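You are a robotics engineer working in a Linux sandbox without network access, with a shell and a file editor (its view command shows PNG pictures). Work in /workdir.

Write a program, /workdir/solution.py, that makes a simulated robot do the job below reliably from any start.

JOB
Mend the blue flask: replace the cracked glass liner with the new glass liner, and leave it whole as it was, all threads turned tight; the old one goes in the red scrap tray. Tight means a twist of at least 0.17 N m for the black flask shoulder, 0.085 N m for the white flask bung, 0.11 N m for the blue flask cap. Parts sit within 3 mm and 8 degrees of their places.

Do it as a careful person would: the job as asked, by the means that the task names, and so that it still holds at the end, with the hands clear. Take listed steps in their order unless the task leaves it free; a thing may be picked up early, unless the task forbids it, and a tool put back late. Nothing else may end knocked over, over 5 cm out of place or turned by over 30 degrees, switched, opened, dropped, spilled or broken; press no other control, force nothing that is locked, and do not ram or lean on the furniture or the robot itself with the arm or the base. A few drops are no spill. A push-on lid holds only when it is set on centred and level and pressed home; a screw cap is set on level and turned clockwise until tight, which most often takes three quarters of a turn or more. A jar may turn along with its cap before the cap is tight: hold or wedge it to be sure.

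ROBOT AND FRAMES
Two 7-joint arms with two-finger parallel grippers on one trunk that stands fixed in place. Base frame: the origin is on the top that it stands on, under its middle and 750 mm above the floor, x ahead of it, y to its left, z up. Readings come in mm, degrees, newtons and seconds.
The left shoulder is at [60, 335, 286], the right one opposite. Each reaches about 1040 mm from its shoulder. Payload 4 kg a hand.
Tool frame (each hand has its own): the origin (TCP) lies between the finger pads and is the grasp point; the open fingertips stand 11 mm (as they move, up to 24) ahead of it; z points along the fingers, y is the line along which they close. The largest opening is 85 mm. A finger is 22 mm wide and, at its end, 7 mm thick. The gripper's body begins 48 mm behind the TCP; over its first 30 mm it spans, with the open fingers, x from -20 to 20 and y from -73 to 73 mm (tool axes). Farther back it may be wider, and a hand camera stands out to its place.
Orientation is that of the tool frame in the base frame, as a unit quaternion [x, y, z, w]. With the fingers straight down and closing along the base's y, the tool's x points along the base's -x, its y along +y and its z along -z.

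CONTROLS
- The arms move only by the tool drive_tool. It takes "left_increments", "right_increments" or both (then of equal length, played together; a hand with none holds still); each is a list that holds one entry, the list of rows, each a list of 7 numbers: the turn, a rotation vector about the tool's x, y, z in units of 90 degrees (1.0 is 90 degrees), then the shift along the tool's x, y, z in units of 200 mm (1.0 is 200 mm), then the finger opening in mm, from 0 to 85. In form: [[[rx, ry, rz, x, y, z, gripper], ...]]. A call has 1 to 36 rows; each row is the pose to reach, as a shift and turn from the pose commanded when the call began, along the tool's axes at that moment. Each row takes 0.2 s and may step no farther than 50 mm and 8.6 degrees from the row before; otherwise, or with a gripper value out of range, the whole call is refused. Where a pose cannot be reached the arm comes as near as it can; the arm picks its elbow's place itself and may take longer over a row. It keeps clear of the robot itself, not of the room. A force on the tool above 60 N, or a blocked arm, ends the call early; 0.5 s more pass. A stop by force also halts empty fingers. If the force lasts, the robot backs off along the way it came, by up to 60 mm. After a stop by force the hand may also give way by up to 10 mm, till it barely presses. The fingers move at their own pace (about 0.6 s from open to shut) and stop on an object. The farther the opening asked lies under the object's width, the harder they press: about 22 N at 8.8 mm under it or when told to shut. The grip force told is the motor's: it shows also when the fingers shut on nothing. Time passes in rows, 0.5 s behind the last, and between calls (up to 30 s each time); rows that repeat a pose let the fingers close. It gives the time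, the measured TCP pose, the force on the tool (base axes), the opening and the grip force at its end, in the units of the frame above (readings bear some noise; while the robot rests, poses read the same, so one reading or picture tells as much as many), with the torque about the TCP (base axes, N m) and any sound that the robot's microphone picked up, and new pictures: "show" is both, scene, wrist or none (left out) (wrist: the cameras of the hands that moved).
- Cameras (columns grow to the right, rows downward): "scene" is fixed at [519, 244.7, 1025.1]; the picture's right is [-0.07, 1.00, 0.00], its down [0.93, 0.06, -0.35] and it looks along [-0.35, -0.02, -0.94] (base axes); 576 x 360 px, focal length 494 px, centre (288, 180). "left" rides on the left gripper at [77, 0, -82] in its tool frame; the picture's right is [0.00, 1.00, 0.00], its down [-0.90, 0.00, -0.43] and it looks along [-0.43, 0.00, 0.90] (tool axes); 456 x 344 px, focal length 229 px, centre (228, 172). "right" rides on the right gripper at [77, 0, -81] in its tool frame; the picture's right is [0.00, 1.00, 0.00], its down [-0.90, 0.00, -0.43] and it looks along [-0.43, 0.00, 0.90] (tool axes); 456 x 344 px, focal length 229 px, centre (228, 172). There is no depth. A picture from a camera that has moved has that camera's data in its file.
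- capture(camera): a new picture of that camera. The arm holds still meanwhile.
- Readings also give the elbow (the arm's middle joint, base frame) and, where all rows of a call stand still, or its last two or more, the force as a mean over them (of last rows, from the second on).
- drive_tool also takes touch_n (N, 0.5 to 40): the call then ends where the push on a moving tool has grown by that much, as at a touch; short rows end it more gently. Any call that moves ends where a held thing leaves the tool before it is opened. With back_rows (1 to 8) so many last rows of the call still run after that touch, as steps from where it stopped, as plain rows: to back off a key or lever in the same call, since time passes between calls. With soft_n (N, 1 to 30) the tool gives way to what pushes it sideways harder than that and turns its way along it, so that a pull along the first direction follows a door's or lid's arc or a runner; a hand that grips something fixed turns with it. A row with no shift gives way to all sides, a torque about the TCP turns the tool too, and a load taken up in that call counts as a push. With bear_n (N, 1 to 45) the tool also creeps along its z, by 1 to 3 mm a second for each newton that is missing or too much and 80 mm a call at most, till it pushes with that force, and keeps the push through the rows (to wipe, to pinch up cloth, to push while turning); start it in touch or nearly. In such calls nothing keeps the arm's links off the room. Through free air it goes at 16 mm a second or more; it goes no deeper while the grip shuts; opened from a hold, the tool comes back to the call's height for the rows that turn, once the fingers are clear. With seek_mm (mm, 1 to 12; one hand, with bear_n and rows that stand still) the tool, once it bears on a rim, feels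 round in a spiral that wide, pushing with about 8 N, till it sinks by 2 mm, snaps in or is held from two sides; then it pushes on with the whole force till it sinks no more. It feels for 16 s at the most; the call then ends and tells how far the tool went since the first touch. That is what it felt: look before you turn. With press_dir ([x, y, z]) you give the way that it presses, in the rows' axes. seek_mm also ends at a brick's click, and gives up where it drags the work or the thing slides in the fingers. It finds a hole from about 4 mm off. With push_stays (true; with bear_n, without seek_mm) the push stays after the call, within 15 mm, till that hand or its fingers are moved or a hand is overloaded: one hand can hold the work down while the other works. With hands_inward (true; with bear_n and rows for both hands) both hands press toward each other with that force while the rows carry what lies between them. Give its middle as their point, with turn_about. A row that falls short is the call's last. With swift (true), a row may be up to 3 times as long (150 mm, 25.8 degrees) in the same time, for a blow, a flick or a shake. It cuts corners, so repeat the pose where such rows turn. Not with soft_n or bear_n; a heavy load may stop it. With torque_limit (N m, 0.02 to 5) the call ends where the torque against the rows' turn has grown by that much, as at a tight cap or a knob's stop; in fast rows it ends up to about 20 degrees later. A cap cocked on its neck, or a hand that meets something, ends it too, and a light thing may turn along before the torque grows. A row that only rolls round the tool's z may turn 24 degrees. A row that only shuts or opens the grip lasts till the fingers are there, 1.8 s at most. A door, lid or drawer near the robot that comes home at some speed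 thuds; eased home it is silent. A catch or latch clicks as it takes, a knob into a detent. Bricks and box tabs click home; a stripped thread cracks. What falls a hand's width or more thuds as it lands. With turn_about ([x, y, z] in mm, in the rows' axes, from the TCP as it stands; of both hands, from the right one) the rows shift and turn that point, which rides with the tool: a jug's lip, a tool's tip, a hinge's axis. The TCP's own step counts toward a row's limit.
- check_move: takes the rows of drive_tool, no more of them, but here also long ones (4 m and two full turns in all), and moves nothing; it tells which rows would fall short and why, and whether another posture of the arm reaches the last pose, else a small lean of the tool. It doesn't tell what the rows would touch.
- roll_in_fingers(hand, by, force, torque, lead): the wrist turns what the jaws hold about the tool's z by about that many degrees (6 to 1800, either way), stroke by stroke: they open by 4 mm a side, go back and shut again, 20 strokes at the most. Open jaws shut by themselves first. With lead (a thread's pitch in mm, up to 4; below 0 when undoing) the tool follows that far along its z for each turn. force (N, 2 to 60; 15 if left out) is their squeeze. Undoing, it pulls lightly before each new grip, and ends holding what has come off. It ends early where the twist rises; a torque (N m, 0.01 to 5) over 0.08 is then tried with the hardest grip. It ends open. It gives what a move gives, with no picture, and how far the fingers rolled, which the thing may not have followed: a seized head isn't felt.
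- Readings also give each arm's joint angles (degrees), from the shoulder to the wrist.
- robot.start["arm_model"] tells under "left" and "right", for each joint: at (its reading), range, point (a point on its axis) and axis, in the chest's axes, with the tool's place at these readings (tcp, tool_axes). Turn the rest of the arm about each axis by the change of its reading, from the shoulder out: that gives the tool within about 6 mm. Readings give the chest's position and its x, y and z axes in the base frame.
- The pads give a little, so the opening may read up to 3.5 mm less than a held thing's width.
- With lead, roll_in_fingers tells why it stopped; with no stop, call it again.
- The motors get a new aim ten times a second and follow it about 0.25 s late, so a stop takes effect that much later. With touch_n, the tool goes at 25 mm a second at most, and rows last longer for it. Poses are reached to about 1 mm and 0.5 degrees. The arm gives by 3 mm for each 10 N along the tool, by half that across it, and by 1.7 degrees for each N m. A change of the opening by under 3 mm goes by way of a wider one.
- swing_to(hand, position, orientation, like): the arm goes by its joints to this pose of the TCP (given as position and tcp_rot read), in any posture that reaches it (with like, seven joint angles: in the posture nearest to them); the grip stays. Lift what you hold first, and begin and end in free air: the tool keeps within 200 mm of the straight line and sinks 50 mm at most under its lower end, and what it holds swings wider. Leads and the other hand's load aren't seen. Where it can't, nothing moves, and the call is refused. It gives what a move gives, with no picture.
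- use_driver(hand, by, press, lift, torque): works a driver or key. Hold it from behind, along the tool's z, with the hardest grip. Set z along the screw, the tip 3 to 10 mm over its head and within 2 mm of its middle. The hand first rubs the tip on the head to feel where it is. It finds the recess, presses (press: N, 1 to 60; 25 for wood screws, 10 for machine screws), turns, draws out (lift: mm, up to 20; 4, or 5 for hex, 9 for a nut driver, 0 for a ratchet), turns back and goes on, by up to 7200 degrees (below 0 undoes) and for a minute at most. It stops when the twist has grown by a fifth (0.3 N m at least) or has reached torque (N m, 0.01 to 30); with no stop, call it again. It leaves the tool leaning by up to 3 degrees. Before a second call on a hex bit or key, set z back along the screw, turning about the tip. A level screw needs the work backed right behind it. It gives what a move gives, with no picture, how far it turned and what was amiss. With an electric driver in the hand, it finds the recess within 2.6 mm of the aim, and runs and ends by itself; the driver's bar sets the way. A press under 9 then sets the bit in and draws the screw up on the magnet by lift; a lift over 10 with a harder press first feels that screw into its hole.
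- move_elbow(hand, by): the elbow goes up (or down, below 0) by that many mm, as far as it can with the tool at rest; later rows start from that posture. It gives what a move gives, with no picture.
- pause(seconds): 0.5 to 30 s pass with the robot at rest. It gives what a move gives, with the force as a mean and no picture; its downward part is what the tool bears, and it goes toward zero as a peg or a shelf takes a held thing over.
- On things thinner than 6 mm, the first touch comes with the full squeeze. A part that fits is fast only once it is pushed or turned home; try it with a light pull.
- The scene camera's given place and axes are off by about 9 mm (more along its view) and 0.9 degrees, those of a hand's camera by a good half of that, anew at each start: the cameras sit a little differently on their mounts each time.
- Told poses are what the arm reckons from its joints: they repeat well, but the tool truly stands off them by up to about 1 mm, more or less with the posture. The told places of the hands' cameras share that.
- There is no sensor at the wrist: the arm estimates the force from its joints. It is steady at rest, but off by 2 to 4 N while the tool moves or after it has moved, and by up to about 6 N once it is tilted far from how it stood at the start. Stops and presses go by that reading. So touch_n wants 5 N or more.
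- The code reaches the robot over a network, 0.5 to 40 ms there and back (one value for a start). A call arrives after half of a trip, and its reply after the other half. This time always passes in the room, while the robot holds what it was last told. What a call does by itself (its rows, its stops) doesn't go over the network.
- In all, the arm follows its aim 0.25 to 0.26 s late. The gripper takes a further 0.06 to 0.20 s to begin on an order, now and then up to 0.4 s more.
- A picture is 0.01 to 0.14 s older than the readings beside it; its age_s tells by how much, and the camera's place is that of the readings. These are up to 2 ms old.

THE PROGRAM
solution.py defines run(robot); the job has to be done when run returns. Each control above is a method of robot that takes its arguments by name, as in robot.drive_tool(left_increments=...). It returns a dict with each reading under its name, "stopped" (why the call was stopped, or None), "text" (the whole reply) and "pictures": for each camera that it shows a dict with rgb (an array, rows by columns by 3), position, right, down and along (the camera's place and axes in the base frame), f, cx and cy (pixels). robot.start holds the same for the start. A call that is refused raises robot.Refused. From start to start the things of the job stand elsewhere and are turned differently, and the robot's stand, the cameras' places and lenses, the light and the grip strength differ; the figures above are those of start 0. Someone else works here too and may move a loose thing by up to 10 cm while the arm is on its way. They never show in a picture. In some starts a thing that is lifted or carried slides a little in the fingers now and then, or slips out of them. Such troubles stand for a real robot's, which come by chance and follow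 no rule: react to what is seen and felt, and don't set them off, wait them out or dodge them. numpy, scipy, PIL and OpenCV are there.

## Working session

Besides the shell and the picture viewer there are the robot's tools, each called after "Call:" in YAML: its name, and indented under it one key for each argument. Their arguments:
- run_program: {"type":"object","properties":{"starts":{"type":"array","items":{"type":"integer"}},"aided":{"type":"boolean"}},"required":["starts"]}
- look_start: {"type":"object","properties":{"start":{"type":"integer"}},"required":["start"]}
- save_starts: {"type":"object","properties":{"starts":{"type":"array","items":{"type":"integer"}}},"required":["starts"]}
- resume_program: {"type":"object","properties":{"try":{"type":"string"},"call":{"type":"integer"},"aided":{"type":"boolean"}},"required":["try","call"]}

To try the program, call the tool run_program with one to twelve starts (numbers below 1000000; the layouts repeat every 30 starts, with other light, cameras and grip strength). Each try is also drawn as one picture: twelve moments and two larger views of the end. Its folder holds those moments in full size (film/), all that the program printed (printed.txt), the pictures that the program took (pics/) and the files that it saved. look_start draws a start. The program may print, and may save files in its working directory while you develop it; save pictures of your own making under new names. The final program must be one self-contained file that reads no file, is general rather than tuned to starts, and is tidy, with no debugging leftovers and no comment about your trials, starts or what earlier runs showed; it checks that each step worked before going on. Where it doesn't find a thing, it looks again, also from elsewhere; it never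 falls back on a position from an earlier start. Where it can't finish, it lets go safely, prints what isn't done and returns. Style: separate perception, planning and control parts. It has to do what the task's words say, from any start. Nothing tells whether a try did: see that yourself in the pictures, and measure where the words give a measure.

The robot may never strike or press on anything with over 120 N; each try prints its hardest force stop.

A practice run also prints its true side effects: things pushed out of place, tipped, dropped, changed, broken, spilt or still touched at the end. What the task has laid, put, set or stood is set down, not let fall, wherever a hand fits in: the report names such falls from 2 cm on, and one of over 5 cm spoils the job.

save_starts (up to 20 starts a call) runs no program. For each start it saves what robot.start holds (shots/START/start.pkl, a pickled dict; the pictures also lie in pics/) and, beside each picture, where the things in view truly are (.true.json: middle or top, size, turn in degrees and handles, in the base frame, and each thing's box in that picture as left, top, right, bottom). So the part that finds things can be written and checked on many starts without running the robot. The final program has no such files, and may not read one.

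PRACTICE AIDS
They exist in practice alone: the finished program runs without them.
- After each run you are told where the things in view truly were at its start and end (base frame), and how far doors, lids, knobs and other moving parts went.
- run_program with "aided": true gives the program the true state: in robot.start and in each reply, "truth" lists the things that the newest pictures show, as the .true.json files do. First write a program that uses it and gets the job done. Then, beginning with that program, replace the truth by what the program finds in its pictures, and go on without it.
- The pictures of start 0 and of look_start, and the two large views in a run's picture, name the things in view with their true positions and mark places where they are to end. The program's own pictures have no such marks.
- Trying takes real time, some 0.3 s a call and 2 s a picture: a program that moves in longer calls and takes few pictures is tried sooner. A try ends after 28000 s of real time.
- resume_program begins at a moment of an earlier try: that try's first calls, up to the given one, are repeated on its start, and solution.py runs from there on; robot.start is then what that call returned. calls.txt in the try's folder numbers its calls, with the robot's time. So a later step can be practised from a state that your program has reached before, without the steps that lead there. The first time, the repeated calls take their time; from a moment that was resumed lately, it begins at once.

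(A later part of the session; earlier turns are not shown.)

```bash
cd /workdir && wc -l src/* && cat src/c_planning.py
```

```text
  142 src/a_base.py
  417 src/b_perception.py
  319 src/c_planning.py
  254 src/d_control.py
  127 src/e_search.py
  592 src/f_job.py
 1851 total
# ----------------------------------------------------------------------------
# Planning
# ----------------------------------------------------------------------------

UPPER_ARM, FOREARM, WRIST_TO_TCP = 420.8, 314.4, 309.5
FOLDED, STRETCHED = 252.0, 728.0        # shoulder to wrist
WRIST_BEND = 112.0
# The wrist's roll runs out where the hand camera is toward the arm's own foot,
# so a yaw is counted from the bearing of the arm and kept within this range.
ROLL_RANGE = (-310.0, -50.0)
# At rest an arm leans its elbow back, so that the other one can work right in front of it.
REST_JOINTS = [-7.0, -12.0, 44.0, 88.0, 9.0, 101.0, -13.0]
SAFE_GAP = 6.0
SHUT, WIDE = 0.0, 85.0
# Heights of the TCP: over the flask, with a liner in the hand, and over everything.
CRUISE, HOIST, ALOFT = 235.0, 330.0, 420.0

MAST = [((0, 0, 0), (0, 0, 80), 48), ((-80, 0, 105), (50, 0, 105), 30),
        ((-10, 0, 110), (-165, 0, 730), 24)]
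MAST_RING = Post(np.array([-45.0, 0.0]), 60.0, 0.0)     # looks much like a liner's mouth

# An upright line on which a hand works, and the things that it may come near there.
Stand = namedtuple("Stand", "xy heights opening ignore", defaults=((),))


def height_to_carry(load):
    """The height of the TCP at which a load passes over the open flask."""
    return min(HOIST, max(CRUISE, 200.0 + load.hang)) if load else CRUISE


def camera_at(pose):
    return pose.point + attitude(pose.yaw, pose.lean) @ (77.0, 0.0, -82.0)


def hand_spheres(point, axes, opening, load=None):
    """The hand and what hangs from it, as (centres, radii)."""
    fingers = [(0, side * y, z, radius) for side in (-1, 1) for y, z, radius in (
        (opening / 2 + 2, 8, 11), (opening / 2 + 10, -18, 16), (opening / 4 + 36, -58, 24))]
    body = [(0, 0, -100, 44), (-22, 0, -115, 34), (0, 0, -150, 42), (0, 0, -200, 42),
            (0, 0, -255, 48), (0, 0, -310, 52)]
    cameras = [(82, 0, -100, 25), (58, 28, -163, 24), (58, -28, -163, 24)]
    spheres = np.array(fingers + body + cameras, float)
    centres, radii = point + spheres[:, :3] @ axes.T, spheres[:, 3]
    drops = np.arange(load.hang - load.radius, 0.0, -25.0) if load else np.zeros(0)
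    return (np.vstack([centres, point - drops[:, None] * UP]),
            np.append(radii, [load.radius for _ in drops]))


def gap_to_capsules(centres, radii, capsules):
    a, b, thick = (np.array(column, float) for column in zip(*capsules))
    line, offset = b - a, centres[:, None] - a
    part = np.clip((offset * line).sum(-1) / np.maximum((line * line).sum(-1), 1e-9), 0, 1)
    gaps = np.linalg.norm(offset - part[..., None] * line, axis=-1) - thick - radii[:, None]
    return float(gaps.min())


def gap_to_posts(centres, radii, posts):
    """posts: rows of x, y, radius and height of things that stand on the bench."""
    if not len(posts):
        return math.inf
    aside = np.linalg.norm(centres[:, None, :2] - posts[:, :2], axis=-1) - posts[:, 2]
    above = centres[:, None, 2] - posts[:, 3]
    gaps = np.where(aside > 0, np.hypot(aside, np.maximum(above, 0)), np.maximum(aside, above))
    return float((gaps - radii[:, None]).min())


def longest_run(values, passes):
    """The longest unbroken run of values that pass a test."""
    runs, count = ndimage.label([passes(value) for value in values])
    return values[runs == 1 + np.argmax(np.bincount(runs)[1:])] if count else values[:0]


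class Arm:
    """What one arm can reach, with its elbow held high."""

    def __init__(self, side, start):
        model = start["arm_model"][side]
        self.outward = 1.0 if side == "left" else -1.0
        self.foot = (np.array(model["point"][0]) + start["chest position"])[:2]
        self.shoulder = at(self.foot, model["point"][1][2] + start["chest position"][2])

    def bearing(self, xy):
        return bearing(np.asarray(xy)[:2] - self.foot)

    def yaws(self, xy, step=10.0):
        """The yaws that the wrist allows over a place."""
        return self.bearing(xy) + np.arange(ROLL_RANGE[0], ROLL_RANGE[1] + 1, step)

    def rest(self):
        """A pose high up and out of the other arm's way."""
        direction = 65.0 * self.outward
        return Pose(at(self.foot + 260.0 * heading(direction), 450.0), direction - 180.0)

    def elbow(self, wrist):
        line = wrist - self.shoulder
        span = np.clip(np.linalg.norm(line), FOLDED - 40, STRETCHED)
        along = line / np.linalg.norm(line)
        across = UP - along * along[2]
        across /= max(np.linalg.norm(across), 1e-6)
        ahead = (UPPER_ARM ** 2 - FOREARM ** 2 + span ** 2) / (2 * span)
        return self.shoulder + along * ahead + across * math.sqrt(UPPER_ARM ** 2 - ahead ** 2)

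    def slack(self, point, axes):
        """How far a pose lies inside the arm's reach; below 0 it is outside."""
        wrist = point - WRIST_TO_TCP * axes[:, 2]
        span = distance(wrist, self.shoulder)
        forearm = wrist - self.elbow(wrist)
        bend = math.degrees(math.acos(np.clip(forearm @ axes[:, 2] / np.linalg.norm(forearm), -1, 1)))
        return min(span - FOLDED, STRETCHED - span, 3.0 * (WRIST_BEND - bend))

    def eased(self, pose):
        """(point, axes) of a pose, tipped toward or away from the arm just enough to be in reach."""
        axes = attitude(pose.yaw, pose.lean)
        hinge = at(heading(self.bearing(pose.point) + 90.0), 0.0)
        for angle in sorted(np.arange(-30.0, 30.1, 0.5), key=abs):
            tipped = Rotation.from_rotvec(angle * hinge, degrees=True).as_matrix() @ axes
            if self.slack(pose.point, tipped) >= 0:
                return pose.point, tipped
        return pose.point, axes

    def links(self, pose):
        """Upper arm, forearm and hand as capsules."""
        wrist = at(pose.point, pose.point[2] + WRIST_TO_TCP)
        elbow = self.elbow(wrist)
        return [(self.shoulder, elbow, 46.0), (elbow, wrist, 50.0), (wrist, pose.point, 90.0)]


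class Planner:
    """Chooses arms, grips, places and paths among the things that are known to be there."""

    def __init__(self, start):
        self.arms = {side: Arm(side, start) for side in ("left", "right")}
        self.resting = {side: arm.links(arm.rest()) for side, arm in self.arms.items()}
        self.fixtures = MAST + [(at(arm.foot, 0.0), arm.shoulder, 50.0) for arm in self.arms.values()]
        self.things = {}
        self.clutter = np.zeros((0, 4))

    def place_of(self, name):
        return self.things[name][0].xy

    def posts(self, ignore=()):
        return [post for name, group in self.things.items() if name not in ignore for post in group]

    def sides_by_distance(self, xy):
        return sorted(self.arms, key=lambda side: distance(self.arms[side].foot, xy))

    def take_clutter(self, clutter):
        """Keep the clutter that is none of the known things."""
        for post in self.posts() + [Post(np.array(foot[:2]), size + 20.0, 0.0) for foot, _, size in self.fixtures]:
            clutter = clutter[np.linalg.norm(clutter[:, :2] - post.xy, axis=1) > post.radius + 10.0]
        self.clutter = clutter

    def mark_taken(self, name):
        """Something else stands on the place that was kept for a load."""
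        self.things[f"something at {self.place_of(name)}"] = [Post(self.place_of(name), 50.0, 60.0)]
        del self.things[name]

    def gap(self, side, point, axes, opening, ignore=(), load=None):
        """The least gap from the hand to the robot and the known things, the other arm at rest."""
        centres, radii = hand_spheres(point, axes, opening, load)
        robot = self.fixtures + self.resting["right" if side == "left" else "left"]
        posts = np.reshape([(*post.xy, post.radius, post.top) for post in self.posts(ignore)], (-1, 4))
        return min(gap_to_capsules(centres, radii, robot), gap_to_posts(centres, radii, posts))

    def room(self, point, axes, opening, load=None):
        """The least gap from the hand to the clutter."""
        near = np.abs(self.clutter[:, :2] - point[:2]).max(1) < 170.0
        return gap_to_posts(*hand_spheres(point, axes, opening, load), self.clutter[near])

    def grade(self, side, stand, yaw, lean=0.0):
        """The lesser of slack and spare gap at a stand; below 0 it cannot be worked."""
        axes = attitude(yaw, lean)
        return min(min(self.arms[side].slack(at(stand.xy, z), axes),
                       self.gap(side, at(stand.xy, z), axes, stand.opening, stand.ignore) - SAFE_GAP)
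                   for z in stand.heights)

    def best_yaw(self, side, stand, lean=0.0):
        """(grade, room, yaw) for the yaw that leaves the hand most space at a stand."""
        arm, lowest = self.arms[side], at(stand.xy, min(stand.heights))
        options = [(self.grade(side, stand, yaw, lean),
                    self.room(lowest, attitude(yaw, lean), stand.opening), yaw)
                   for yaw in arm.yaws(stand.xy)]
        return max(options, key=lambda option: (
            option[0] >= 0, 2.0 * min(option[0], 30.0) + min(option[1], 30.0)
            - 0.05 * abs(option[2] - arm.bearing(stand.xy) + 180.0)))

    def yaw_at(self, side, stand, lean=0.0):
        grade, _, yaw = self.best_yaw(side, stand, lean)
        if grade < -SAFE_GAP:
            raise Failure(f"the {side} hand has no room to work at {np.round(stand.xy)}")
        return yaw

    def yaw_like(self, side, stand, wanted):
        """The workable yaw at which the fingers close most nearly as they do at a wanted one."""
        lowest = at(stand.xy, min(stand.heights))
        yaws = [yaw for yaw in self.arms[side].yaws(stand.xy, 5.0) if self.grade(side, stand, yaw) >= -1.5]
        roomy = [yaw for yaw in yaws if self.room(lowest, attitude(yaw), stand.opening) >= 0]
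        usual = self.yaw_at(side, stand)
        return min(roomy or yaws or [usual],
                   key=lambda yaw: abs(wrapped(2.0 * (yaw - wanted))) + 0.05 * abs(yaw - usual))

    def can_cross(self, side, stand, yaw):
        """Whether there is room for a second grip across the one at a yaw."""
        return abs(wrapped(2.0 * (self.yaw_like(side, stand, yaw + 90.0) - yaw))) > 145.0

    def stroke(self, side, stand, widest=120.0):
        """(low, high): the yaws between which a hand turns a thread, or None."""
        arm = self.arms[side]
        yaws = longest_run(arm.yaws(stand.xy, 5.0), lambda yaw: self.grade(side, stand, yaw) >= 0)[1:-1]
        if len(yaws) < 7:
            return None
        half = min(yaws[-1] - yaws[0], widest) / 2
        middle = np.clip(arm.bearing(stand.xy) - 180.0, yaws[0] + half, yaws[-1] - half)
        return middle - half, middle + half

    def turner(self, stand):
        """The side that turns a thread most easily."""
        def ease(side):
            stroke = self.stroke(side, stand)
            if stroke is None:
                return -math.inf
            slack = self.arms[side].slack(at(stand.xy, min(stand.heights)), attitude(stroke[0]))
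            return stroke[1] - stroke[0] + 2.0 * min(slack, 50.0)

        side = max(self.sides_by_distance(stand.xy), key=ease)
        if ease(side) == -math.inf:
            raise Failure("no hand can turn the flask's top")
        return side

    def carrier(self, sides, load, *stands):
        """(side, lean) for a hand that works at all the stands with one lean."""
        options = [(min(30.0, *(self.best_yaw(side, stand, lean)[0] for stand in stands)), side, lean)
                   for side in sides for lean in ((0.0,) if load.drum else (0.0, 8.0, 16.0, 24.0))]
        grade, side, lean = max(options, key=lambda option: (option[0] >= 0, option[0] - 1.3 * option[2]))
        if grade < -SAFE_GAP:
            raise Failure(f"no hand can carry {load.name} from where it is")
        return side, lean

    def parking(self, side, load, near, choosy=True):
        """A free place on the mapped bench where a hand can set a load down, or None."""
        arm = self.arms[side]
        places = grid(*MAPPED).reshape(-1, 2)
        spans = np.linalg.norm(places - arm.foot, axis=1)
        apart = np.min([np.linalg.norm(places - each.foot, axis=1) for each in self.arms.values()], 0)
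        places = places[(spans > 275.0) & (spans < 660.0) & (apart > 200.0) & (places[:, 0] > arm.foot[0])]
        free = cKDTree(self.clutter[:, :2]).query(places)[0]
        cost = np.linalg.norm(places - near, axis=1) - 2.0 * np.minimum(free, 100.0)
        for post in self.posts():
            apart = np.linalg.norm(places - post.xy, axis=1)
            free = np.minimum(free, apart - max(post.radius, 45.0))
        if NEW_LINER.name in self.things:
            cost -= 1.5 * np.minimum(np.linalg.norm(places - self.place_of(NEW_LINER.name), axis=1), 220.0)
        crosswise = choosy and load is SEALS
        for spare, least in ((30.0, 10.0), (16.0, 10.0)) if choosy else ((16.0, 10.0), (10.0, 2.0)):
            roomy = free > load.radius + spare
            for xy in places[roomy][np.argsort(cost[roomy])][:80]:
                stand = Stand(xy, (load.hang, 120.0), load.opening)
                grade, room, yaw = self.best_yaw(side, stand)
                if min(grade, room) >= least and (not crosswise or self.can_cross(side, stand, yaw)):
                    return xy
        return None

    def viewpoints(self, side, xy, z):
        """Three poses from which a hand sees a place from different sides, or none."""
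        arm = self.arms[side]

        def free(pose):
            point, axes = arm.eased(pose)
            return (arm.slack(point, axes) >= 0 and axes[2, 2] < -0.95
                    and self.gap(side, point, axes, WIDE) >= SAFE_GAP)

        for ahead in (0.0, 30.0, 60.0, 90.0):
            point = at(xy + (ahead, 0.0), z)
            yaws = longest_run(arm.yaws(point), lambda yaw: free(Pose(point, yaw)))
            if len(yaws) >= 8:
                return [Pose(point, yaw) for yaw in np.linspace(yaws[0], yaws[-1], 3)]
        return []

    def lookouts(self, side, xy):
        """High poses that overlook an arm's part of the bench, those that face a place first."""
        arm = self.arms[side]
        poses = [Pose(at(arm.foot + radius * heading(direction), ALOFT), direction - 180.0 + roll)
                 for direction in range(-70, 71, 35)
                 for radius, roll in ((340.0, 0.0), (260.0, -120.0), (260.0, 120.0))]
        return sorted((pose for pose in poses
                       if self.grade(side, Stand(pose.point[:2], (ALOFT,), WIDE), pose.yaw) >= 0),
                      key=lambda pose: distance(camera_at(pose)[:2] + 300.0 * heading(pose.yaw), xy))

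    def path(self, side, begin, end, height, opening, ignore=(), load=None):
        """Poses that rise to a height, cross over and sink again."""
        arm = self.arms[side]
        keep_off = min(230.0, *(distance(pose.point[:2], arm.foot) for pose in (begin, end)))
        rolls = [pose.yaw - arm.bearing(pose.point) for pose in (begin, end)]

        def on_the_way(part, turning, level, bulge):
            first, last = (at(pose.point, max(level, pose.point[2])) for pose in (begin, end))
            point = first + part * (last - first) + (bulge * math.sin(math.pi * part), 0.0, 0.0)
            stretch = max(1.0, keep_off / distance(point[:2], arm.foot))
            point = at(arm.foot + (point[:2] - arm.foot) * stretch, point[2])
            return Pose(point, arm.bearing(point) + np.interp(part, turning, rolls),
                        np.interp(part, turning, (begin.lean, end.lean)))

        def crowding(poses):
            spots = [arm.eased(pose) for pose in poses]
            return sum(3.0 * max(0.0, 20.0 - self.gap(side, *spot, opening, ignore, load))
                       + max(0.0, -self.room(*spot, opening, load)) for spot in spots)

        best = None
        for level, bulge in ((height, 0.0), (height, 50.0), (height, 110.0), (max(height, HOIST), 0.0)):
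            for turning in ((0.0, 1.0), (0.0, 0.1), (0.9, 1.0), (0.4, 0.6)):
                parts = np.union1d(np.linspace(0.0, 1.0, 11), np.linspace(*turning, 9))
                poses = [on_the_way(part, turning, level, bulge) for part in parts]
                cost = crowding(poses) / len(poses)
                if cost == 0.0:
                    return poses + [end]
                cost += 0.02 * (bulge + level - height) + 0.5 * (turning != (0.0, 1.0))
                if best is None or cost < best[0]:
                    best = cost, poses
        return best[1] + [end]
```

```bash
cd /workdir && cat src/d_control.py
```

```text
# ----------------------------------------------------------------------------
# Control
# ----------------------------------------------------------------------------

MAX_CALLS = 1500
MAX_ROWS, ROW_SHIFT, ROW_TURN = 36, 40.0, 8.0
FELL_SHORT, LET_SLIP = "out of reach", "left the tool"


class Link:
    """The calls to the robot and its latest readings."""

    def __init__(self, robot):
        self.robot = robot
        self.readings = dict(robot.start)
        self.calls_left = MAX_CALLS

    def call(self, name, **arguments):
        self.calls_left -= 1
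        if self.calls_left < 0:
            raise Failure("the job takes far too long")
        try:
            reply = getattr(self.robot, name)(**arguments)
        except self.robot.Refused as refusal:
            raise Failure(f"the robot refused {name}: {refusal}") from None
        self.readings.update(reply)
        return reply

    def look(self, camera, lens=None):
        return View(self.call("capture", camera=camera)["pictures"][camera], lens)


class Hand:
    """Moves one hand.  `pose` is where it is meant to be; rows count from `aim`."""

    def __init__(self, link, planner, side):
        self.link, self.planner, self.side = link, planner, side
        self.arm = planner.arms[side]
        self.lens = Lens()
        self.opening, self.load, self.at_rest = WIDE, None, False
        self.offset = np.zeros(2)       # from the TCP to the axis of the load, at yaw 0
        self.aim, self.pose = (self.point, self.axes), Pose(self.point, self.yaw)

    def reading(self, name):
        return self.link.readings[f"{self.side}_{name}"]

    @property
    def point(self):
        return np.array(self.reading("position"), float)

    @property
    def axes(self):
        return Rotation.from_quat(self.reading("tcp_rot")).as_matrix()

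    @property
    def yaw(self):
        """The measured yaw, counted as the wrist has wound it."""
        wound = self.arm.bearing(self.point) - self.arm.outward * self.reading("joint angles")[6] - 180.0
        return wound + wrapped(bearing(self.axes[:, 1]) - 90.0 - wound)

    def take_reading(self):
        """Go on from where the hand is measured to be."""
        self.aim, self.pose = (self.point, self.axes), Pose(self.point, self.yaw, self.pose.lean)

    def over(self, xy, z):
        """The pose that brings the load's axis, or else the TCP, over a place."""
        return self.pose._replace(point=at(xy - rotated(self.offset, self.pose.yaw), z))

    def holds(self, load):
        return load.widths[0] <= self.reading("grip_width") <= load.widths[1]

    def check_load(self):
        if self.load and not self.holds(self.load):
            lost, self.load = self.load, None
            raise Lost(self, lost, "slipped out of the fingers")

    def look(self):
        return self.link.look(self.side, self.lens)

    def look_from(self, pose):
        self.travel(pose, min(pose.point[2], HOIST))
        return self.look()

    # -- rows

    def play(self, rows, **options):
        """Run rows of a turn (degrees) and a shift (mm); gives the reason if they were cut short."""
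        self.at_rest = False
        rows = [[*map(float, np.divide(turn, 90.0)), *map(float, np.divide(shift, 200.0)), self.opening]
                for turn, shift in rows]
        stopped = self.link.call("drive_tool", **{f"{self.side}_increments": [rows]}, **options)["stopped"]
        if stopped:
            self.take_reading()
        return stopped

    def stay(self, rows=1, **options):
        return self.play([(np.zeros(3), np.zeros(3))] * rows, **options)

    def move(self, poses, step=ROW_SHIFT, **options):
        """Run through poses on straight lines; gives the reason if that was cut short."""
        spots = stepped(self.aim, [self.arm.eased(pose) for pose in poses], step)
        while spots:
            point, axes = self.aim
            rows = [(turn_between(axes, to), axes.T @ (place - point)) for place, to in spots]
            count = next((k for k, row in enumerate(rows) if np.linalg.norm(row[0]) > 170.0), len(rows))
            count = min(count, MAX_ROWS)
            stopped = self.play(rows[:count], **options)
            if stopped:
                return stopped
            self.aim, spots = spots[count - 1], spots[count:]
            if FELL_SHORT in self.link.readings["text"] and (
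                    distance(self.point, self.aim[0]) > 4.0
                    or np.linalg.norm(turn_between(self.axes, self.aim[1])) > 4.0):
                self.take_reading()
                return FELL_SHORT
        self.pose = poses[-1]
        return None

    # -- moves in free air

    def follow(self, route, tolerance=1.0, step=ROW_SHIFT):
        """Follow the poses that route() gives, and make sure that the last one is reached."""
        for _ in range(5):
            poses = route()
            stopped = self.move(poses + poses[-1:], step)
            self.check_load()
            if stopped and stopped != FELL_SHORT and LET_SLIP not in stopped:
                break
            self.lift_elbow(5.0 if stopped else 40.0)
            if not stopped:
                return self.settle(tolerance)
        raise Failure(f"the {self.side} arm is held up on its way: {stopped}")

    def lift_elbow(self, allowed):
        """The elbow swings aside as the wrist turns.  Bring it back up where it has sunk too far."""
        sag = self.arm.elbow(self.point - WRIST_TO_TCP * self.axes[:, 2])[2] - self.reading("elbow")[2]
        if sag > allowed:
            self.link.call("move_elbow", hand=self.side, by=float(sag))

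    def settle(self, tolerance):
        """Make up for the miss of the last move; for only a part of it where it is small."""
        point, axes = self.aim
        for _ in range(5):
            shift, turn = self.point - point, turn_between(axes, self.axes)
            if np.linalg.norm(shift * (1.0, 1.0, 0.6)) <= tolerance and np.linalg.norm(turn) <= tolerance + 0.3:
                return
            part = 0.6 if np.linalg.norm(shift) < 1.5 else 1.0
            self.aim = point + part * shift, axes @ Rotation.from_rotvec(part * turn, degrees=True).as_matrix()
            self.move([self.pose] * 2)
        if distance(self.point, point) > tolerance + 3.0:
            self.take_reading()
            raise Failure(f"the {self.side} hand does not get to {point.round()}")

    def go(self, pose, tolerance=1.0, step=ROW_SHIFT):
        self.follow(lambda: [pose], tolerance, step)

    def rise(self, z, step=ROW_SHIFT):
        self.go(self.pose._replace(point=at(self.pose.point, z)), 2.5, step)

    def travel(self, pose, height, ignore=(), tolerance=2.5):
        """Go to a pose by way of a safe height."""
        opening = max(self.opening, self.reading("grip_width"))
        self.follow(lambda: self.planner.path(self.side, self.pose, pose, height, opening, ignore, self.load),
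                    tolerance)

    def rest(self):
        """Fold the arm out of the way, in the posture that the planner counts on."""
        if self.at_rest:
            return
        self.travel(self.arm.rest(), 380.0, tolerance=5.0)
        if np.abs(np.subtract(self.reading("joint angles"), REST_JOINTS)).max() > 5.0:
            with suppress(Failure):
                self.link.call("swing_to", hand=self.side, position=self.point.tolist(),
                               orientation=list(self.reading("tcp_rot")), like=REST_JOINTS)
            self.take_reading()
        self.at_rest = True

    # -- moves in touch

    def lower(self, z, step, expected=None, touch=7.0):
        """Sink to a height; gives the height at which something was met, or None.

        A touch away from the expected height counts once it is felt a second time.
        """
        def above(height):
            return line._replace(point=at(line.point, height))

        line, met = self.pose, expected
        for _ in range(6):
            stopped = self.move([above(z)], step, touch_n=touch)
            self.check_load()
            if not stopped:
                return None
            self.pose = above(self.point[2])
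            if stopped == FELL_SHORT or LET_SLIP in stopped:
                self.lift_elbow(5.0)
                continue
            if met is not None and abs(self.point[2] - met) < 2.0:
                break
            met = self.point[2]
            self.move([above(met + 4.0)], 4.0)
            step = min(step, 2.0)
        return self.pose.point[2]

    def grip(self, opening):
        self.opening, self.load, self.offset = float(opening), None, np.zeros(2)
        if self.stay():
            self.stay()

    def take(self, load, xy=None):
        """Set the fingers on a load that stands at a place; tells whether they hold it."""
        self.grip(load.hold)
        if self.holds(load):
            ahead = 0.0 if xy is None or load.hold else (xy - self.point[:2]) @ heading(self.pose.yaw)
            self.load, self.offset = load, np.array([ahead, 0.0])
        return self.load is not None

    def twist(self, by, push, step=12.0, **options):
        """Turn anticlockwise about the upright tool while it pushes; gives the reason of a stop."""
        turns = np.linspace(0.0, -by, math.ceil(abs(by) / step) + 1)[1:] if by else np.zeros(7)
        stopped = self.play([((0.0, 0.0, turn), np.zeros(3)) for turn in turns], bear_n=push, **options)
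        self.take_reading()
        return stopped

    def bear(self, push):
        self.twist(0.0, push)

    def let_go(self, opening):
        """Ease off a push, then open the fingers."""
        if self.reading("wrist_force")[2] > 12.0:
            self.bear(3.0)
        self.grip(opening)

    def roll(self, yaw):
        """Raise the open hand a little and turn it about the upright tool."""
        by = yaw - self.pose.yaw
        turns = np.linspace(0.0, -by, math.ceil(abs(by) / 20.0) + 1)
        self.play([((0.0, 0.0, turn), (0.0, 0.0, -8.0)) for turn in turns])
        self.take_reading()


def stepped(origin, spots, step):
    """(point, axes) along straight lines through spots, no two farther apart than a row."""
    rows = []
    for point, axes in spots:
        turn = turn_between(origin[1], axes)
        count = max(1, math.ceil(distance(point, origin[0]) / step), math.ceil(np.linalg.norm(turn) / ROW_TURN))
        rows += [(origin[0] + part * (point - origin[0]),
                  origin[1] @ Rotation.from_rotvec(part * turn, degrees=True).as_matrix())
                 for part in np.arange(1, count + 1) / count]
        origin = point, axes
    return rows
```

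```bash
cd /workdir && sed -n 1,330p src/f_job.py
```

```text
# ----------------------------------------------------------------------------
# The job
# ----------------------------------------------------------------------------

THREAD_TURN, THREAD_RISE = 540.0, 5.0
RISEN = 2.0             # a shoulder that stands so much higher is no longer tight
# Fingers that shut on the cap at this height can then bear on the shoulder's ledge.
# A hard push there keeps the case from turning along in its holder.
CAP_GRIP, HARD_PUSH, LIGHT_PUSH = TOP.seat + TOP.hang, 40.0, 7.0
SHOULDER_GRIP = 159.5
SHOULDER_TWIST, CAP_TWIST = 0.28, 0.16
FINGERTIPS = 23.5       # how far nearly shut fingers reach beyond the TCP
# Offsets at which a part that catches on an edge is tried again, the nearest first.
HOPS = np.array(sorted((1.3 * (a * heading(180.0) + b * heading(60.0)) for a in range(-4, 5) for b in range(-4, 5)),
                       key=lambda hop: (round(math.hypot(*hop), 1), hop[0]))[:55])


class Job:
    """The steps of the repair.  Each can be begun anew after a part has gone astray."""

    def __init__(self, robot):
        self.link = Link(robot)
        self.planner = Planner(robot.start)
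        self.scout = Scout(self.link, self.planner)
        self.turner = self.tight_height = None
        self.top_loose = False
        self.where = {load.name: FLASK for load in (TOP, SEALS, BUFFER, OLD_LINER)} | {NEW_LINER.name: BENCH}

    def steps(self):
        return [("find the things", self.prepare),
                ("take the top off", self.remove_top),
                ("take the upper rings off", self.remove_seals),
                ("take the buffer ring off", self.remove_buffer),
                ("put the cracked liner in the scrap tray", self.scrap_old_liner),
                ("put the new liner in", self.insert_new_liner),
                ("put the buffer ring back", self.refit_buffer),
                ("put the upper rings back", self.refit_seals),
                ("put the top back", self.refit_top),
                ("screw the shoulder tight", self.tighten_shoulder),
                ("make sure that the cap is tight", self.tighten_cap)]

    def carry_out(self, step):
        """Do a step; where a part goes astray, find it and begin again."""
        for _ in range(6):
            try:
                return step()
            except Lost as lost:
                print(f"Looking again: {lost}.")
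                self.recover(lost.hand, lost.load)
        raise Failure("a part keeps going astray")

    def recover(self, hand, load):
        """Find out where a load has gone."""
        near = hand.point[:2]
        hand.grip(load.opening)
        hand.rise(max(CRUISE, hand.point[2]))
        hand.grip(span_of(load))
        if load is OLD_LINER and distance(near, self.planner.place_of(TRAY)) < 25.0:
            self.where[load.name] = TRAY
        elif distance(near, self.axis(hand)) < 40.0 and on_flask(
                self.scout.look_round(hand, self.axis(hand)), load, self.axis(hand)):
            self.where[load.name] = FLASK
        else:
            self.scout.find_again(hand, load, near)
            self.where[load.name] = BENCH

    def give_up(self):
        """Set down what is held and fold the arms away, as far as that can be done."""
        self.link.calls_left = 100
        for hand in self.scout.hands.values():
            with suppress(Failure):
                if hand.load:
                    hand.rise(height_to_carry(hand.load), 10.0)
                    self.park(hand)
            with suppress(Failure):
                if hand.load:
                    hand.lower(hand.load.hang - 5.0, 5.0)
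                if not hand.at_rest:
                    hand.let_go(hand.load.opening if hand.load else hand.opening or TOP.opening)
                    hand.rest()

    def prepare(self):
        self.scout.survey()
        self.turner = self.planner.turner(self.at_flask(TOP, SHOULDER_GRIP, CAP_GRIP + THREAD_RISE))
        for load in (TOP, SEALS, BUFFER):
            self.scout.find_parking(self.turner, load)

    # -- places

    def at_flask(self, load, *heights):
        heights = heights or (load.seat + load.hang - 5.0, 215.0)
        return Stand(self.planner.place_of(FLASK), heights, span_of(load), (FLASK,))

    def on_bench(self, load, name):
        return Stand(self.planner.place_of(name), (load.hang, load.hang + 90.0), span_of(load), (name,))

    def flask_reaches(self, top):
        self.planner.things[FLASK] = flask_posts(self.planner.place_of(FLASK), top)

    def axis(self, hand):
        return self.scout.flask_axis[hand.side]

    def on_axis(self, hand, z):
        return hand.over(self.axis(hand), z)

    # -- moves at the flask

    def over_flask(self, hand, load, lean=0.0, yaw=None):
        """Bring a hand over the flask's axis."""
        height = height_to_carry(hand.load)
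        if yaw is None:
            yaw = self.planner.yaw_at(hand.side, self.at_flask(load), lean)
        hand.travel(Pose(at(self.axis(hand), height), yaw, lean), height)

    def reach_down(self, hand, z):
        """Sink the open fingers along the flask's axis."""
        hand.go(self.on_axis(hand, 215.0))
        if hand.lower(z, 5.0) is not None:
            raise Failure("the fingers do not pass over the flask")
        hand.settle(1.0)

    def take_off(self, hand, load):
        if not hand.take(load):
            raise Lost(hand, load, "is not between the fingers")

    def insert(self, hand, begin, seated, play, hops, wriggle=0.0):
        """Lower the load into its seat; tells whether it went in.

        Where its edge catches, it is turned clockwise by `wriggle` and then tried a little aside.
        """
        yaw = hand.pose.yaw
        for hop in hops:
            hand.pose = hand.pose._replace(yaw=yaw)
            hand.go(hand.over(self.axis(hand) + hop, begin), 0.7, 5.0)
            met = hand.lower(seated - 8.0, 3.0, seated)
            print("DBG insert", hop.round(1), met, seated)
            if wriggle and met is not None and met >= seated + play:
                hand.twist(-wriggle, 10.0, 4.0)
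                met = hand.point[2]
                print("DBG wriggle", met)
            if met is None or met < seated + play:
                return True
            begin = met + 5.0
            hand.rise(begin, 5.0)
        return False

    def press(self, hand, opening, top, turn=0.0, touch=10.0):
        """Push on the neck or its rings with the fingertips; gives the height that holds them up."""
        stand = self.at_flask(SEALS)
        hand.grip(opening)
        self.over_flask(hand, SEALS, yaw=self.planner.yaw_like(
            hand.side, stand, self.planner.yaw_at(hand.side, stand) + turn))
        hand.go(self.on_axis(hand, 205.0), 0.7)
        hand.lower(top + FINGERTIPS - 9.0, 3.0, top + FINGERTIPS, touch)
        reached = hand.point[2] - FINGERTIPS
        print("DBG press", opening, reached, top)
        if opening > 2.0 * NECK_RADIUS:
            hand.grip(span_of(BUFFER))
        hand.rise(215.0, 12.0)
        return reached

    # -- moves at the bench

    def set_down(self, hand, name, floor=0.0, fit=lambda xy: True):
        """Stand the load on the place that is kept for it, if that is fit; tells whether it did."""
        load, lean = hand.load, hand.pose.lean
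        stand, z = self.on_bench(load, name), load.hang + floor
        yaw = self.planner.yaw_at(hand.side, stand, lean)
        hand.travel(Pose(at(stand.xy - rotated(hand.offset, yaw), z + 50.0), yaw, lean),
                    height_to_carry(load), (name,))
        if not fit(stand.xy):
            return False
        met = hand.lower(z - 7.0, 4.0, z)
        print("DBG set down", load.name, met, z)
        if met is not None and met > z + 20.0:
            return False
        hand.grip(load.opening)
        hand.rise(CRUISE)
        return True

    def park(self, hand):
        """Stand the load on a free place on the bench."""
        load = hand.load
        for _ in range(3):
            if load.name not in self.planner.things:
                self.scout.find_parking(hand.side, load)
            if self.set_down(hand, load.name):
                self.where[load.name] = BENCH
                return
            self.planner.mark_taken(load.name)
        raise Failure(f"there is no place to stand {load.name}")

    def carrier(self, load):
        """(hand, lean) to bring a load from the bench to the flask."""
        sides = sorted(self.scout.flask_axis, key=lambda side: side != self.turner)
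        side, lean = self.planner.carrier(sides, load, self.on_bench(load, load.name), self.at_flask(
            load, load.seat + load.hang, CASE.top + load.hang + 15.0))
        return self.scout.hand(side), lean

    def hover(self, hand, load, lean):
        """Bring the open fingers over a load; gives its exact place."""
        stand = self.on_bench(load, load.name)
        xy, yaw = stand.xy, self.planner.yaw_at(hand.side, stand, lean)
        hand.grip(span_of(load))
        sighted = None if load.drum else sight_mouth(self.scout.look_round(hand, xy), LINER_HEIGHT, xy)
        hand.travel(Pose(at(xy, CRUISE), yaw, lean), CRUISE)
        for reach, z in ((45.0 if load.drum else 14.0, CRUISE), (10.0, height_of(load) + 45.0)):
            hand.go(Pose(at(xy, z), yaw, lean), 2.5)
            xy = locate_load(hand.look(), load, xy, reach)
            if xy is None:
                raise Lost(hand, load, "is not where it was")
        print("DBG hover", load.name, xy.round(1), sighted)
        return sighted if sighted is not None and distance(sighted, xy) < 5.0 else xy

    def grip_standing(self, hand, load, xy):
        """Sink the fingers from just over a load, and grip it."""
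        hand.go(hand.over(xy, height_of(load) + 35.0))
        if hand.lower(load.hang, 5.0) is None:
            hand.settle(0.8)
            if hand.take(load, xy):
                return
        raise Lost(hand, load, "is not between the fingers")

    def pick_up(self, hand, load, lean):
        """Take a load from the bench."""
        xy = self.hover(hand, load, lean)
        self.planner.things[load.name] = posts_of(load, xy)
        if load.opening != hand.opening:
            hand.grip(load.opening)
        self.grip_standing(hand, load, xy)
        if load is SEALS:
            # A grip centres the rings one way; a second one across it does so the other way.
            xy = hand.point[:2]
            hand.grip(load.opening)
            hand.rise(height_of(load) + 35.0)
            hand.go(hand.pose._replace(yaw=self.planner.yaw_like(
                hand.side, self.on_bench(load, load.name), hand.pose.yaw + 90.0)), 2.5)
            self.grip_standing(hand, load, xy)
        hand.rise(load.hang + 30.0, 10.0)
        del self.planner.things[load.name]

    def fetch(self, hand, load, lean=0.0):
        """Bring a load from the bench over the flask."""
        self.pick_up(hand, load, lean)
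        self.see_load(hand)
        self.over_flask(hand, load, lean)
        self.see_load(hand)

    def see_load(self, hand):
        """Make sure by a picture of a ring that is held from inside: the fingers do not feel it."""
        load = hand.load
        if load.hold:
            hand.rise(CRUISE)
            held = lowered(load.drum, load.seat + load.hang - hand.point[2])
            if not ring_shows(hand.look(), held, hand.point[:2], 2.0):
                raise Lost(hand, load, "is not on the fingers")

    # -- the thread

    def stroke(self):
        return self.planner.stroke(self.turner, self.at_flask(TOP, SHOULDER_GRIP, CAP_GRIP + THREAD_RISE))

    def regrip(self, hand, yaw, z):
        """Take the top anew, at another yaw and height."""
        hand.let_go(TOP.opening)
        hand.roll(yaw)
        hand.go(self.on_axis(hand, z)._replace(yaw=yaw))
        hand.grip(SHUT)

    def bear_on_ledge(self, hand, yaw, rise=0.0):
        """Hold the cap and push on the shoulder's ledge; gives how far that is above its tight place."""
        for _ in range(3):
            self.regrip(hand, yaw, CAP_GRIP + 2.0 + rise)
            hand.bear(HARD_PUSH)
            if hand.reading("grip_width") < 2.0 * CAP.radius + 2.0 and hand.point[2] > SHOULDER_GRIP + 2.0:
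                self.tight_height = self.tight_height or hand.point[2]
                print("DBG ledge", hand.point[2], self.tight_height)
                return hand.point[2] - self.tight_height
        raise Failure("the fingertips find no hold on the shoulder")

    def run_out(self, hand, turned, until):
        """Turn the shoulder anticlockwise by its own wall, stroke by stroke."""
        low, high = self.stroke()
        while turned < until:
            self.regrip(hand, low, SHOULDER_GRIP + THREAD_RISE * min(turned / THREAD_TURN, 1.0))
            hand.twist(high - low, LIGHT_PUSH)
            turned += high - low

    def unscrew(self, hand):
        """Break the shoulder's thread loose and run it out, till the shoulder has risen."""
        low, high = self.stroke()
        rise = self.bear_on_ledge(hand, low)
        for _ in range(3):
            turned = 0.0
            if rise < RISEN:
                turned = min(high - low, 90.0)
                hand.twist(turned, HARD_PUSH)
            self.run_out(hand, turned, THREAD_TURN + 140.0)
            rise = self.bear_on_ledge(hand, low, THREAD_RISE / 2)
            if rise >= RISEN:
                return
        raise Failure("the shoulder does not come unscrewed")

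    def lift_top(self, hand):
        """Lift the unscrewed top; where the flask comes along, stand it back.  Tells whether it is off."""
        self.regrip(hand, sum(self.stroke()) / 2, CAP_GRIP + THREAD_RISE)
        self.take_off(hand, TOP)
        hand.rise(CAP_GRIP + 55.0, 6.0)
        hand.rise(300.0)
        if ring_shows(hand.look(), LIP_SEAL, self.axis(hand), 5.0):
            return True
        if not self.insert(hand, 225.0, CAP_GRIP + THREAD_RISE, 9.0, HOPS):
            raise Failure("the flask does not go back into its holder")
        hand.grip(TOP.opening)
        return False

    # -- the buffer ring on the neck

    def strip_buffer(self, hand, tilt):
        """Draw the seated buffer ring up and off the neck; tells whether the hand has it.

        It yields as it clears the neck, and does so later where it is tipped a little.
        It is then squeezed shut as it lies on the rim.
        """
        def tipped(z):
            return Pose(at(self.axis(hand), z) - reach * attitude(yaw, lean)[:, 2], yaw, lean)

        hand.grip(46.0)
```

```bash
cd /workdir && sed -n 330,600p src/f_job.py; cat /tmp/park.py; cat tools/final.sh tools/mk.sh
```

```text
        hand.grip(46.0)
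        self.over_flask(hand, BUFFER)
        reach, yaw = 16.5, hand.pose.yaw
        lean = max((tilt, -tilt), key=lambda lean: self.planner.grade(hand.side, self.at_flask(BUFFER), yaw, lean))
        on_rim = self.on_axis(hand, NECK_TOP + FINGERTIPS + 0.3)
        self.reach_down(hand, BUFFER.seat + 4.0 + reach)
        hand.grip(34.5)
        hand.move([tipped(NECK_TOP - 7.0)], 8.0)
        hand.move([tipped(NECK_TOP + 8.0)] * 2)
        if hand.move([on_rim] * 2):
            hand.move([on_rim] * 2)
        hand.pose = on_rim
        print("DBG strip", lean, hand.point[2], hand.reading("grip_width"))
        if not hand.take(BUFFER):
            if hand.reading("grip_width") > 2.0 * NECK_RADIUS:
                hand.lower(NECK_TOP + 19.0, 3.0)
            hand.grip(46.0)
        print("DBG stripped", hand.point[2], hand.reading("grip_width"))
        hand.rise(215.0, 12.0)
        return hand.load is not None

    def unhook_buffer(self, hand, perch):
        """Take the cocked buffer ring off by its high side; tells whether the hand has it."""
        load, wall = BUFFER_BY_WALL, (BUFFER_RING.radius + BUFFER_RING.bore) / 2
        xy = perch.middle[:2] - (wall * heading(perch.tilt)[0] - 3.0) * heading(perch.toward)
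        hand.grip(load.opening)
        self.over_flask(hand, load, yaw=self.planner.yaw_like(hand.side, self.at_flask(load), perch.toward + 90.0))
        hand.go(hand.over(xy, 210.0))
        hand.lower(NECK_TOP + FINGERTIPS + 1.5, 3.0, touch=6.0)
        if hand.take(load):
            hand.offset = rotated(BUFFER_RING.bore * heading(perch.toward), -hand.pose.yaw)
        else:
            hand.grip(load.opening)
        hand.rise(215.0, 5.0)
        return hand.load is not None

    def free_buffer(self, hand, perch, turn):
        """Push a buffer ring that hangs level down the neck; put a cocked one on the bench."""
        if not perch.tilt:
            self.press(hand, 36.5, BUFFER_RING.top, turn)
        elif self.unhook_buffer(hand, perch):
            self.park(hand)

    def drop_buffer_on(self, hand):
        """Bring the buffer ring over the neck till the fingertips meet the rim, and let it slide down."""
        load = BUFFER_BY_BORE
        rim = self.press(hand, load.hold, NECK_TOP, touch=7.0)
        if abs(rim - NECK_TOP) > 4.0:
            raise Failure("the new liner does not stand at its height")
        self.scout.study_neck(hand)
        self.fetch(hand, load)
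        if not self.insert(hand, rim + FINGERTIPS + 8.0, rim + FINGERTIPS, 1.2, 0.7 * HOPS):
            raise Failure("the buffer ring does not pass over the neck")
        hand.grip(9.0)
        self.where[load.name] = FLASK
        hand.rise(215.0, 5.0)

    # -- the upper rings on the neck

    def slip_seals_on(self, hand):
        """Lower the pair of upper rings over the neck; where it catches, stand it back on the bench."""
        seated = SEALS.seat + SEALS.hang
        self.scout.study_neck(hand)
        self.fetch(hand, SEALS)
        hand.go(self.on_axis(hand, NECK_TOP + SEALS.hang + 3.5), 0.5)
        met = hand.lower(seated - 7.0, 2.0, seated)
        print("DBG seals", met)
        if met is None or met < seated + 6.0:
            hand.grip(SEALS.opening)
            self.where[SEALS.name] = FLASK
        hand.rise(215.0, 6.0 if hand.load else ROW_SHIFT)
        if hand.load:
            self.park(hand)

    def level_lip_seal(self, hand):
        """Stroke a cocked lip seal toward its high side, so that it tips level and drops over the rim."""
        hand.grip(span_of(SEALS))
        axis = self.axis(hand)
        perch = find_perch(self.scout.look_round(hand, axis), LIP_SEAL, axis)
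        if perch is None:
            raise Failure("the lip seal is not on the neck")
        if perch.tilt:
            low_side, z = heading(perch.toward), NECK_TOP + 9.5 + FINGERTIPS
            hand.grip(SHUT)
            self.over_flask(hand, SEALS, yaw=self.planner.yaw_like(hand.side, self.at_flask(SEALS), perch.toward))
            hand.go(hand.over(axis + 15.0 * low_side, z + 12.0))
            hand.lower(z, 3.0)
            hand.move([hand.over(axis - low_side, z)] * 2, 1.5)
            hand.rise(215.0, 5.0)

    # -- taking apart

    def remove_top(self):
        hand = self.scout.hand(self.turner)
        for _ in range(3):
            if self.where[TOP.name] == BENCH:
                return self.flask_reaches(LIP_SEAL.top)
            hand.grip(TOP.opening)
            self.over_flask(hand, TOP, yaw=self.stroke()[0])
            self.reach_down(hand, CAP_GRIP + THREAD_RISE)
            if self.top_loose:
                self.run_out(hand, THREAD_TURN, THREAD_TURN + 60.0)
            else:
                self.unscrew(hand)
            self.top_loose = True
            if self.lift_top(hand):
                self.flask_reaches(LIP_SEAL.top)
                return self.park(hand)
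            self.top_loose = False
        raise Failure("the top does not come off")

    def remove_seals(self):
        if self.where[SEALS.name] == FLASK:
            hand = self.scout.hand(self.turner)
            hand.grip(SEALS.opening)
            self.over_flask(hand, SEALS)
            self.reach_down(hand, SEALS.seat + SEALS.hang)
            self.take_off(hand, SEALS)
            hand.rise(215.0, 8.0)
            self.park(hand)

    def remove_buffer(self):
        hand = self.scout.hand(self.turner)
        for attempt in range(8):
            if self.where[BUFFER.name] == BENCH:
                return
            perch = self.scout.buffer_perch(hand)
            if perch is None:
                raise Lost(hand, BUFFER, "is not on the neck")
            if not is_seated(perch):
                self.free_buffer(hand, perch, 60.0 * attempt)
            elif self.strip_buffer(hand, (6.0, 7.5, 9.0)[attempt % 3]):
                self.park(hand)
        raise Failure("the buffer ring does not come off")

    def scrap_old_liner(self):
        load = OLD_LINER
        if self.where[load.name] == TRAY:
            return
        source = (self.on_bench(load, load.name) if self.where[load.name] == BENCH
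                  else self.at_flask(load, load.seat + load.hang, 240.0, HOIST))
        side, lean = self.planner.carrier(list(self.scout.flask_axis), load, source, self.on_bench(load, TRAY))
        hand = self.scout.hand(side)
        if self.where[load.name] == BENCH:
            self.pick_up(hand, load, lean)
        else:
            hand.grip(load.opening)
            self.over_flask(hand, load, lean)
            self.reach_down(hand, load.seat + load.hang)
            self.take_off(hand, load)
            hand.rise(HOIST, 12.0)
        self.flask_reaches(CASE.top)
        for _ in range(3):
            if self.set_down(hand, TRAY, TRAY_FLOOR, lambda xy: in_tray(hand.look(), xy)):
                self.where[load.name] = TRAY
                return
            near = self.planner.place_of(TRAY)
            self.scout.find_tray(self.scout.look_round(hand, near, HOIST), near, 250.0, [side])
        raise Failure("the cracked liner finds no place in the tray")

    # -- putting together

    def insert_new_liner(self):
        load = NEW_LINER
        if self.where[load.name] == BENCH:
            hand, lean = self.carrier(load)
            self.fetch(hand, load, lean)
            if not self.insert(hand, CASE.top + load.hang + 10.0, load.seat + load.hang, 12.0, HOPS):
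                raise Failure("the new liner does not go into the case")
            hand.grip(load.opening)
            self.where[load.name] = FLASK
            hand.rise(215.0)
        self.flask_reaches(LIP_SEAL.top)

    def refit_buffer(self):
        for attempt in range(10):
            if self.where[BUFFER.name] == BENCH:
                hand, _ = self.carrier(BUFFER_BY_BORE)
                self.drop_buffer_on(hand)
            elif not attempt:
                hand = self.scout.hand(self.turner)
            perch = self.scout.buffer_perch(hand)
            if perch is None:
                raise Lost(hand, BUFFER, "is not on the neck")
            if is_seated(perch):
                return
            self.free_buffer(hand, perch, 60.0 * attempt)
        raise Failure("the buffer ring does not slide down the neck")

    def refit_seals(self):
        hand = self.carrier(SEALS)[0] if self.where[SEALS.name] == BENCH else self.scout.hand(self.turner)
        for _ in range(8):
            if self.where[SEALS.name] == BENCH:
                self.slip_seals_on(hand)
            if self.where[SEALS.name] == FLASK:
                if abs(self.press(hand, 27.0, LIP_SEAL.top) - LIP_SEAL.top) < 2.0:
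                    return
                self.level_lip_seal(hand)
        raise Failure("the upper rings do not sit down on the neck")

    def refit_top(self):
        if self.where[TOP.name] == BENCH:
            hand, _ = self.carrier(TOP)
            self.fetch(hand, TOP)
            # A top that stays caught on the last ring is let go there: it drops in as it is turned.
            seated = CAP_GRIP + THREAD_RISE
            if not (self.insert(hand, LIP_SEAL.top + TOP.hang + 8.0, seated, 3.0, 0.55 * HOPS[:5], 20.0)
                    or self.insert(hand, hand.point[2], seated, 9.0, HOPS, 20.0)):
                raise Failure("the top does not go over the rings")
            hand.grip(TOP.opening)
            self.where[TOP.name] = FLASK
            hand.rise(CRUISE)
        self.flask_reaches(CAP.top + THREAD_RISE)

    def tighten_shoulder(self):
        hand = self.scout.hand(self.turner)
        low, high = self.stroke()
        hand.grip(TOP.opening)
        self.over_flask(hand, TOP, yaw=high)
        self.reach_down(hand, CAP_GRIP + THREAD_RISE)
        for turned in np.arange(0.0, THREAD_TURN - 250.0, high - low):
            self.regrip(hand, high, CAP_GRIP + THREAD_RISE * (1.0 - turned / THREAD_TURN))
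            hand.twist(low - high, LIGHT_PUSH)
        for _ in range(math.ceil(THREAD_TURN / (high - low)) + 3):
            rise = self.bear_on_ledge(hand, high)
            stopped = hand.twist(low - high, HARD_PUSH, 8.0, torque_limit=SHOULDER_TWIST)
            print("DBG tighten", rise, high - hand.pose.yaw, stopped, hand.reading("wrist_torque"))
            if stopped and high - hand.pose.yaw < 15.0:
                if rise >= RISEN:
                    raise Failure("the shoulder jams before it is as far down as it was")
                return
        raise Failure("the shoulder does not come tight")

    def tighten_cap(self):
        """Turn the cap alone, with the fingertips clear of the shoulder."""
        hand = self.scout.hand(self.turner)
        low, high = self.stroke()
        for push in (20.0, 24.0, 28.0, 32.0):
            self.regrip(hand, high, CAP_GRIP + 8.0)
            hand.bear(push)
            stopped = hand.twist(max(low - high, -45.0), push, 4.0, torque_limit=CAP_TWIST)
            print("DBG cap", push, hand.point[2], high - hand.pose.yaw, stopped, hand.reading("wrist_torque"))
            if stopped:
                break
        else:
            raise Failure("the cap is not felt to come tight")
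        hand.let_go(TOP.opening)
        hand.rise(CRUISE)
        hand.rest()
        self.link.look("scene")  # DBG


def run(robot):
    job = Job(robot)
    steps = job.steps()
    for done, (_, step) in enumerate(steps):
        try:
            job.carry_out(step)
        except Exception as failure:
            job.give_up()
            print(f"Stopped: {failure}. Not done: {'; '.join(name for name, _ in steps[done:])}.")
            return
    print("The flask is mended.")
import sys,time; sys.path.insert(0,'tools')
from off import *
for f in sorted(glob.glob('runs/06[57]_start*/state1.pkl')):
    s=int(f.split('start')[1].split('/')[0])
    start=pickle.load(open(f'shots/{s%30}/start.pkl','rb'))
    st=pickle.load(open(f,'rb'))
    P=Planner(start); P.things={n:[Post(*p) for p in g] for n,g in st['things'].items()}; P.clutter=st['clutter'].astype(float)
    side=st['job']['turner']; old=P.place_of(SEALS.name); oldb=P.place_of(BUFFER.name)
    del P.things[SEALS.name], P.things[BUFFER.name]
    t=time.time(); xy=P.parking(side,SEALS,P.place_of(FLASK)); t=time.time()-t
    stand=Stand(xy,(24,114),56,(SEALS.name,)); y=P.yaw_at(side,stand); y2=P.yaw_like(side,stand,y+90)
    P.things[SEALS.name]=posts_of(SEALS,xy); b=P.parking(side,BUFFER,P.place_of(FLASK))
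    print(s,side,old,xy,round(t,1),int(y),int(y2),int(abs(wrapped(2*(y2-y)))/2),oldb,b)
#!/bin/sh
cd /workdir
tools/mk.sh > /dev/null
grep -v 'DBG' solution.py > /tmp/final.py && cp /tmp/final.py solution.py
python -c "import ast;ast.parse(open('solution.py').read())" && wc -l solution.py
#!/bin/sh
cd /workdir
(cat src/a_base.py src/b_perception.py; echo; echo; cat src/c_planning.py; echo; echo; cat src/d_control.py src/e_search.py src/f_job.py) > solution.py
for f in "$@"; do cat $f >> solution.py; done
python -c "import ast;ast.parse(open('solution.py').read())" && wc -l solution.py
```

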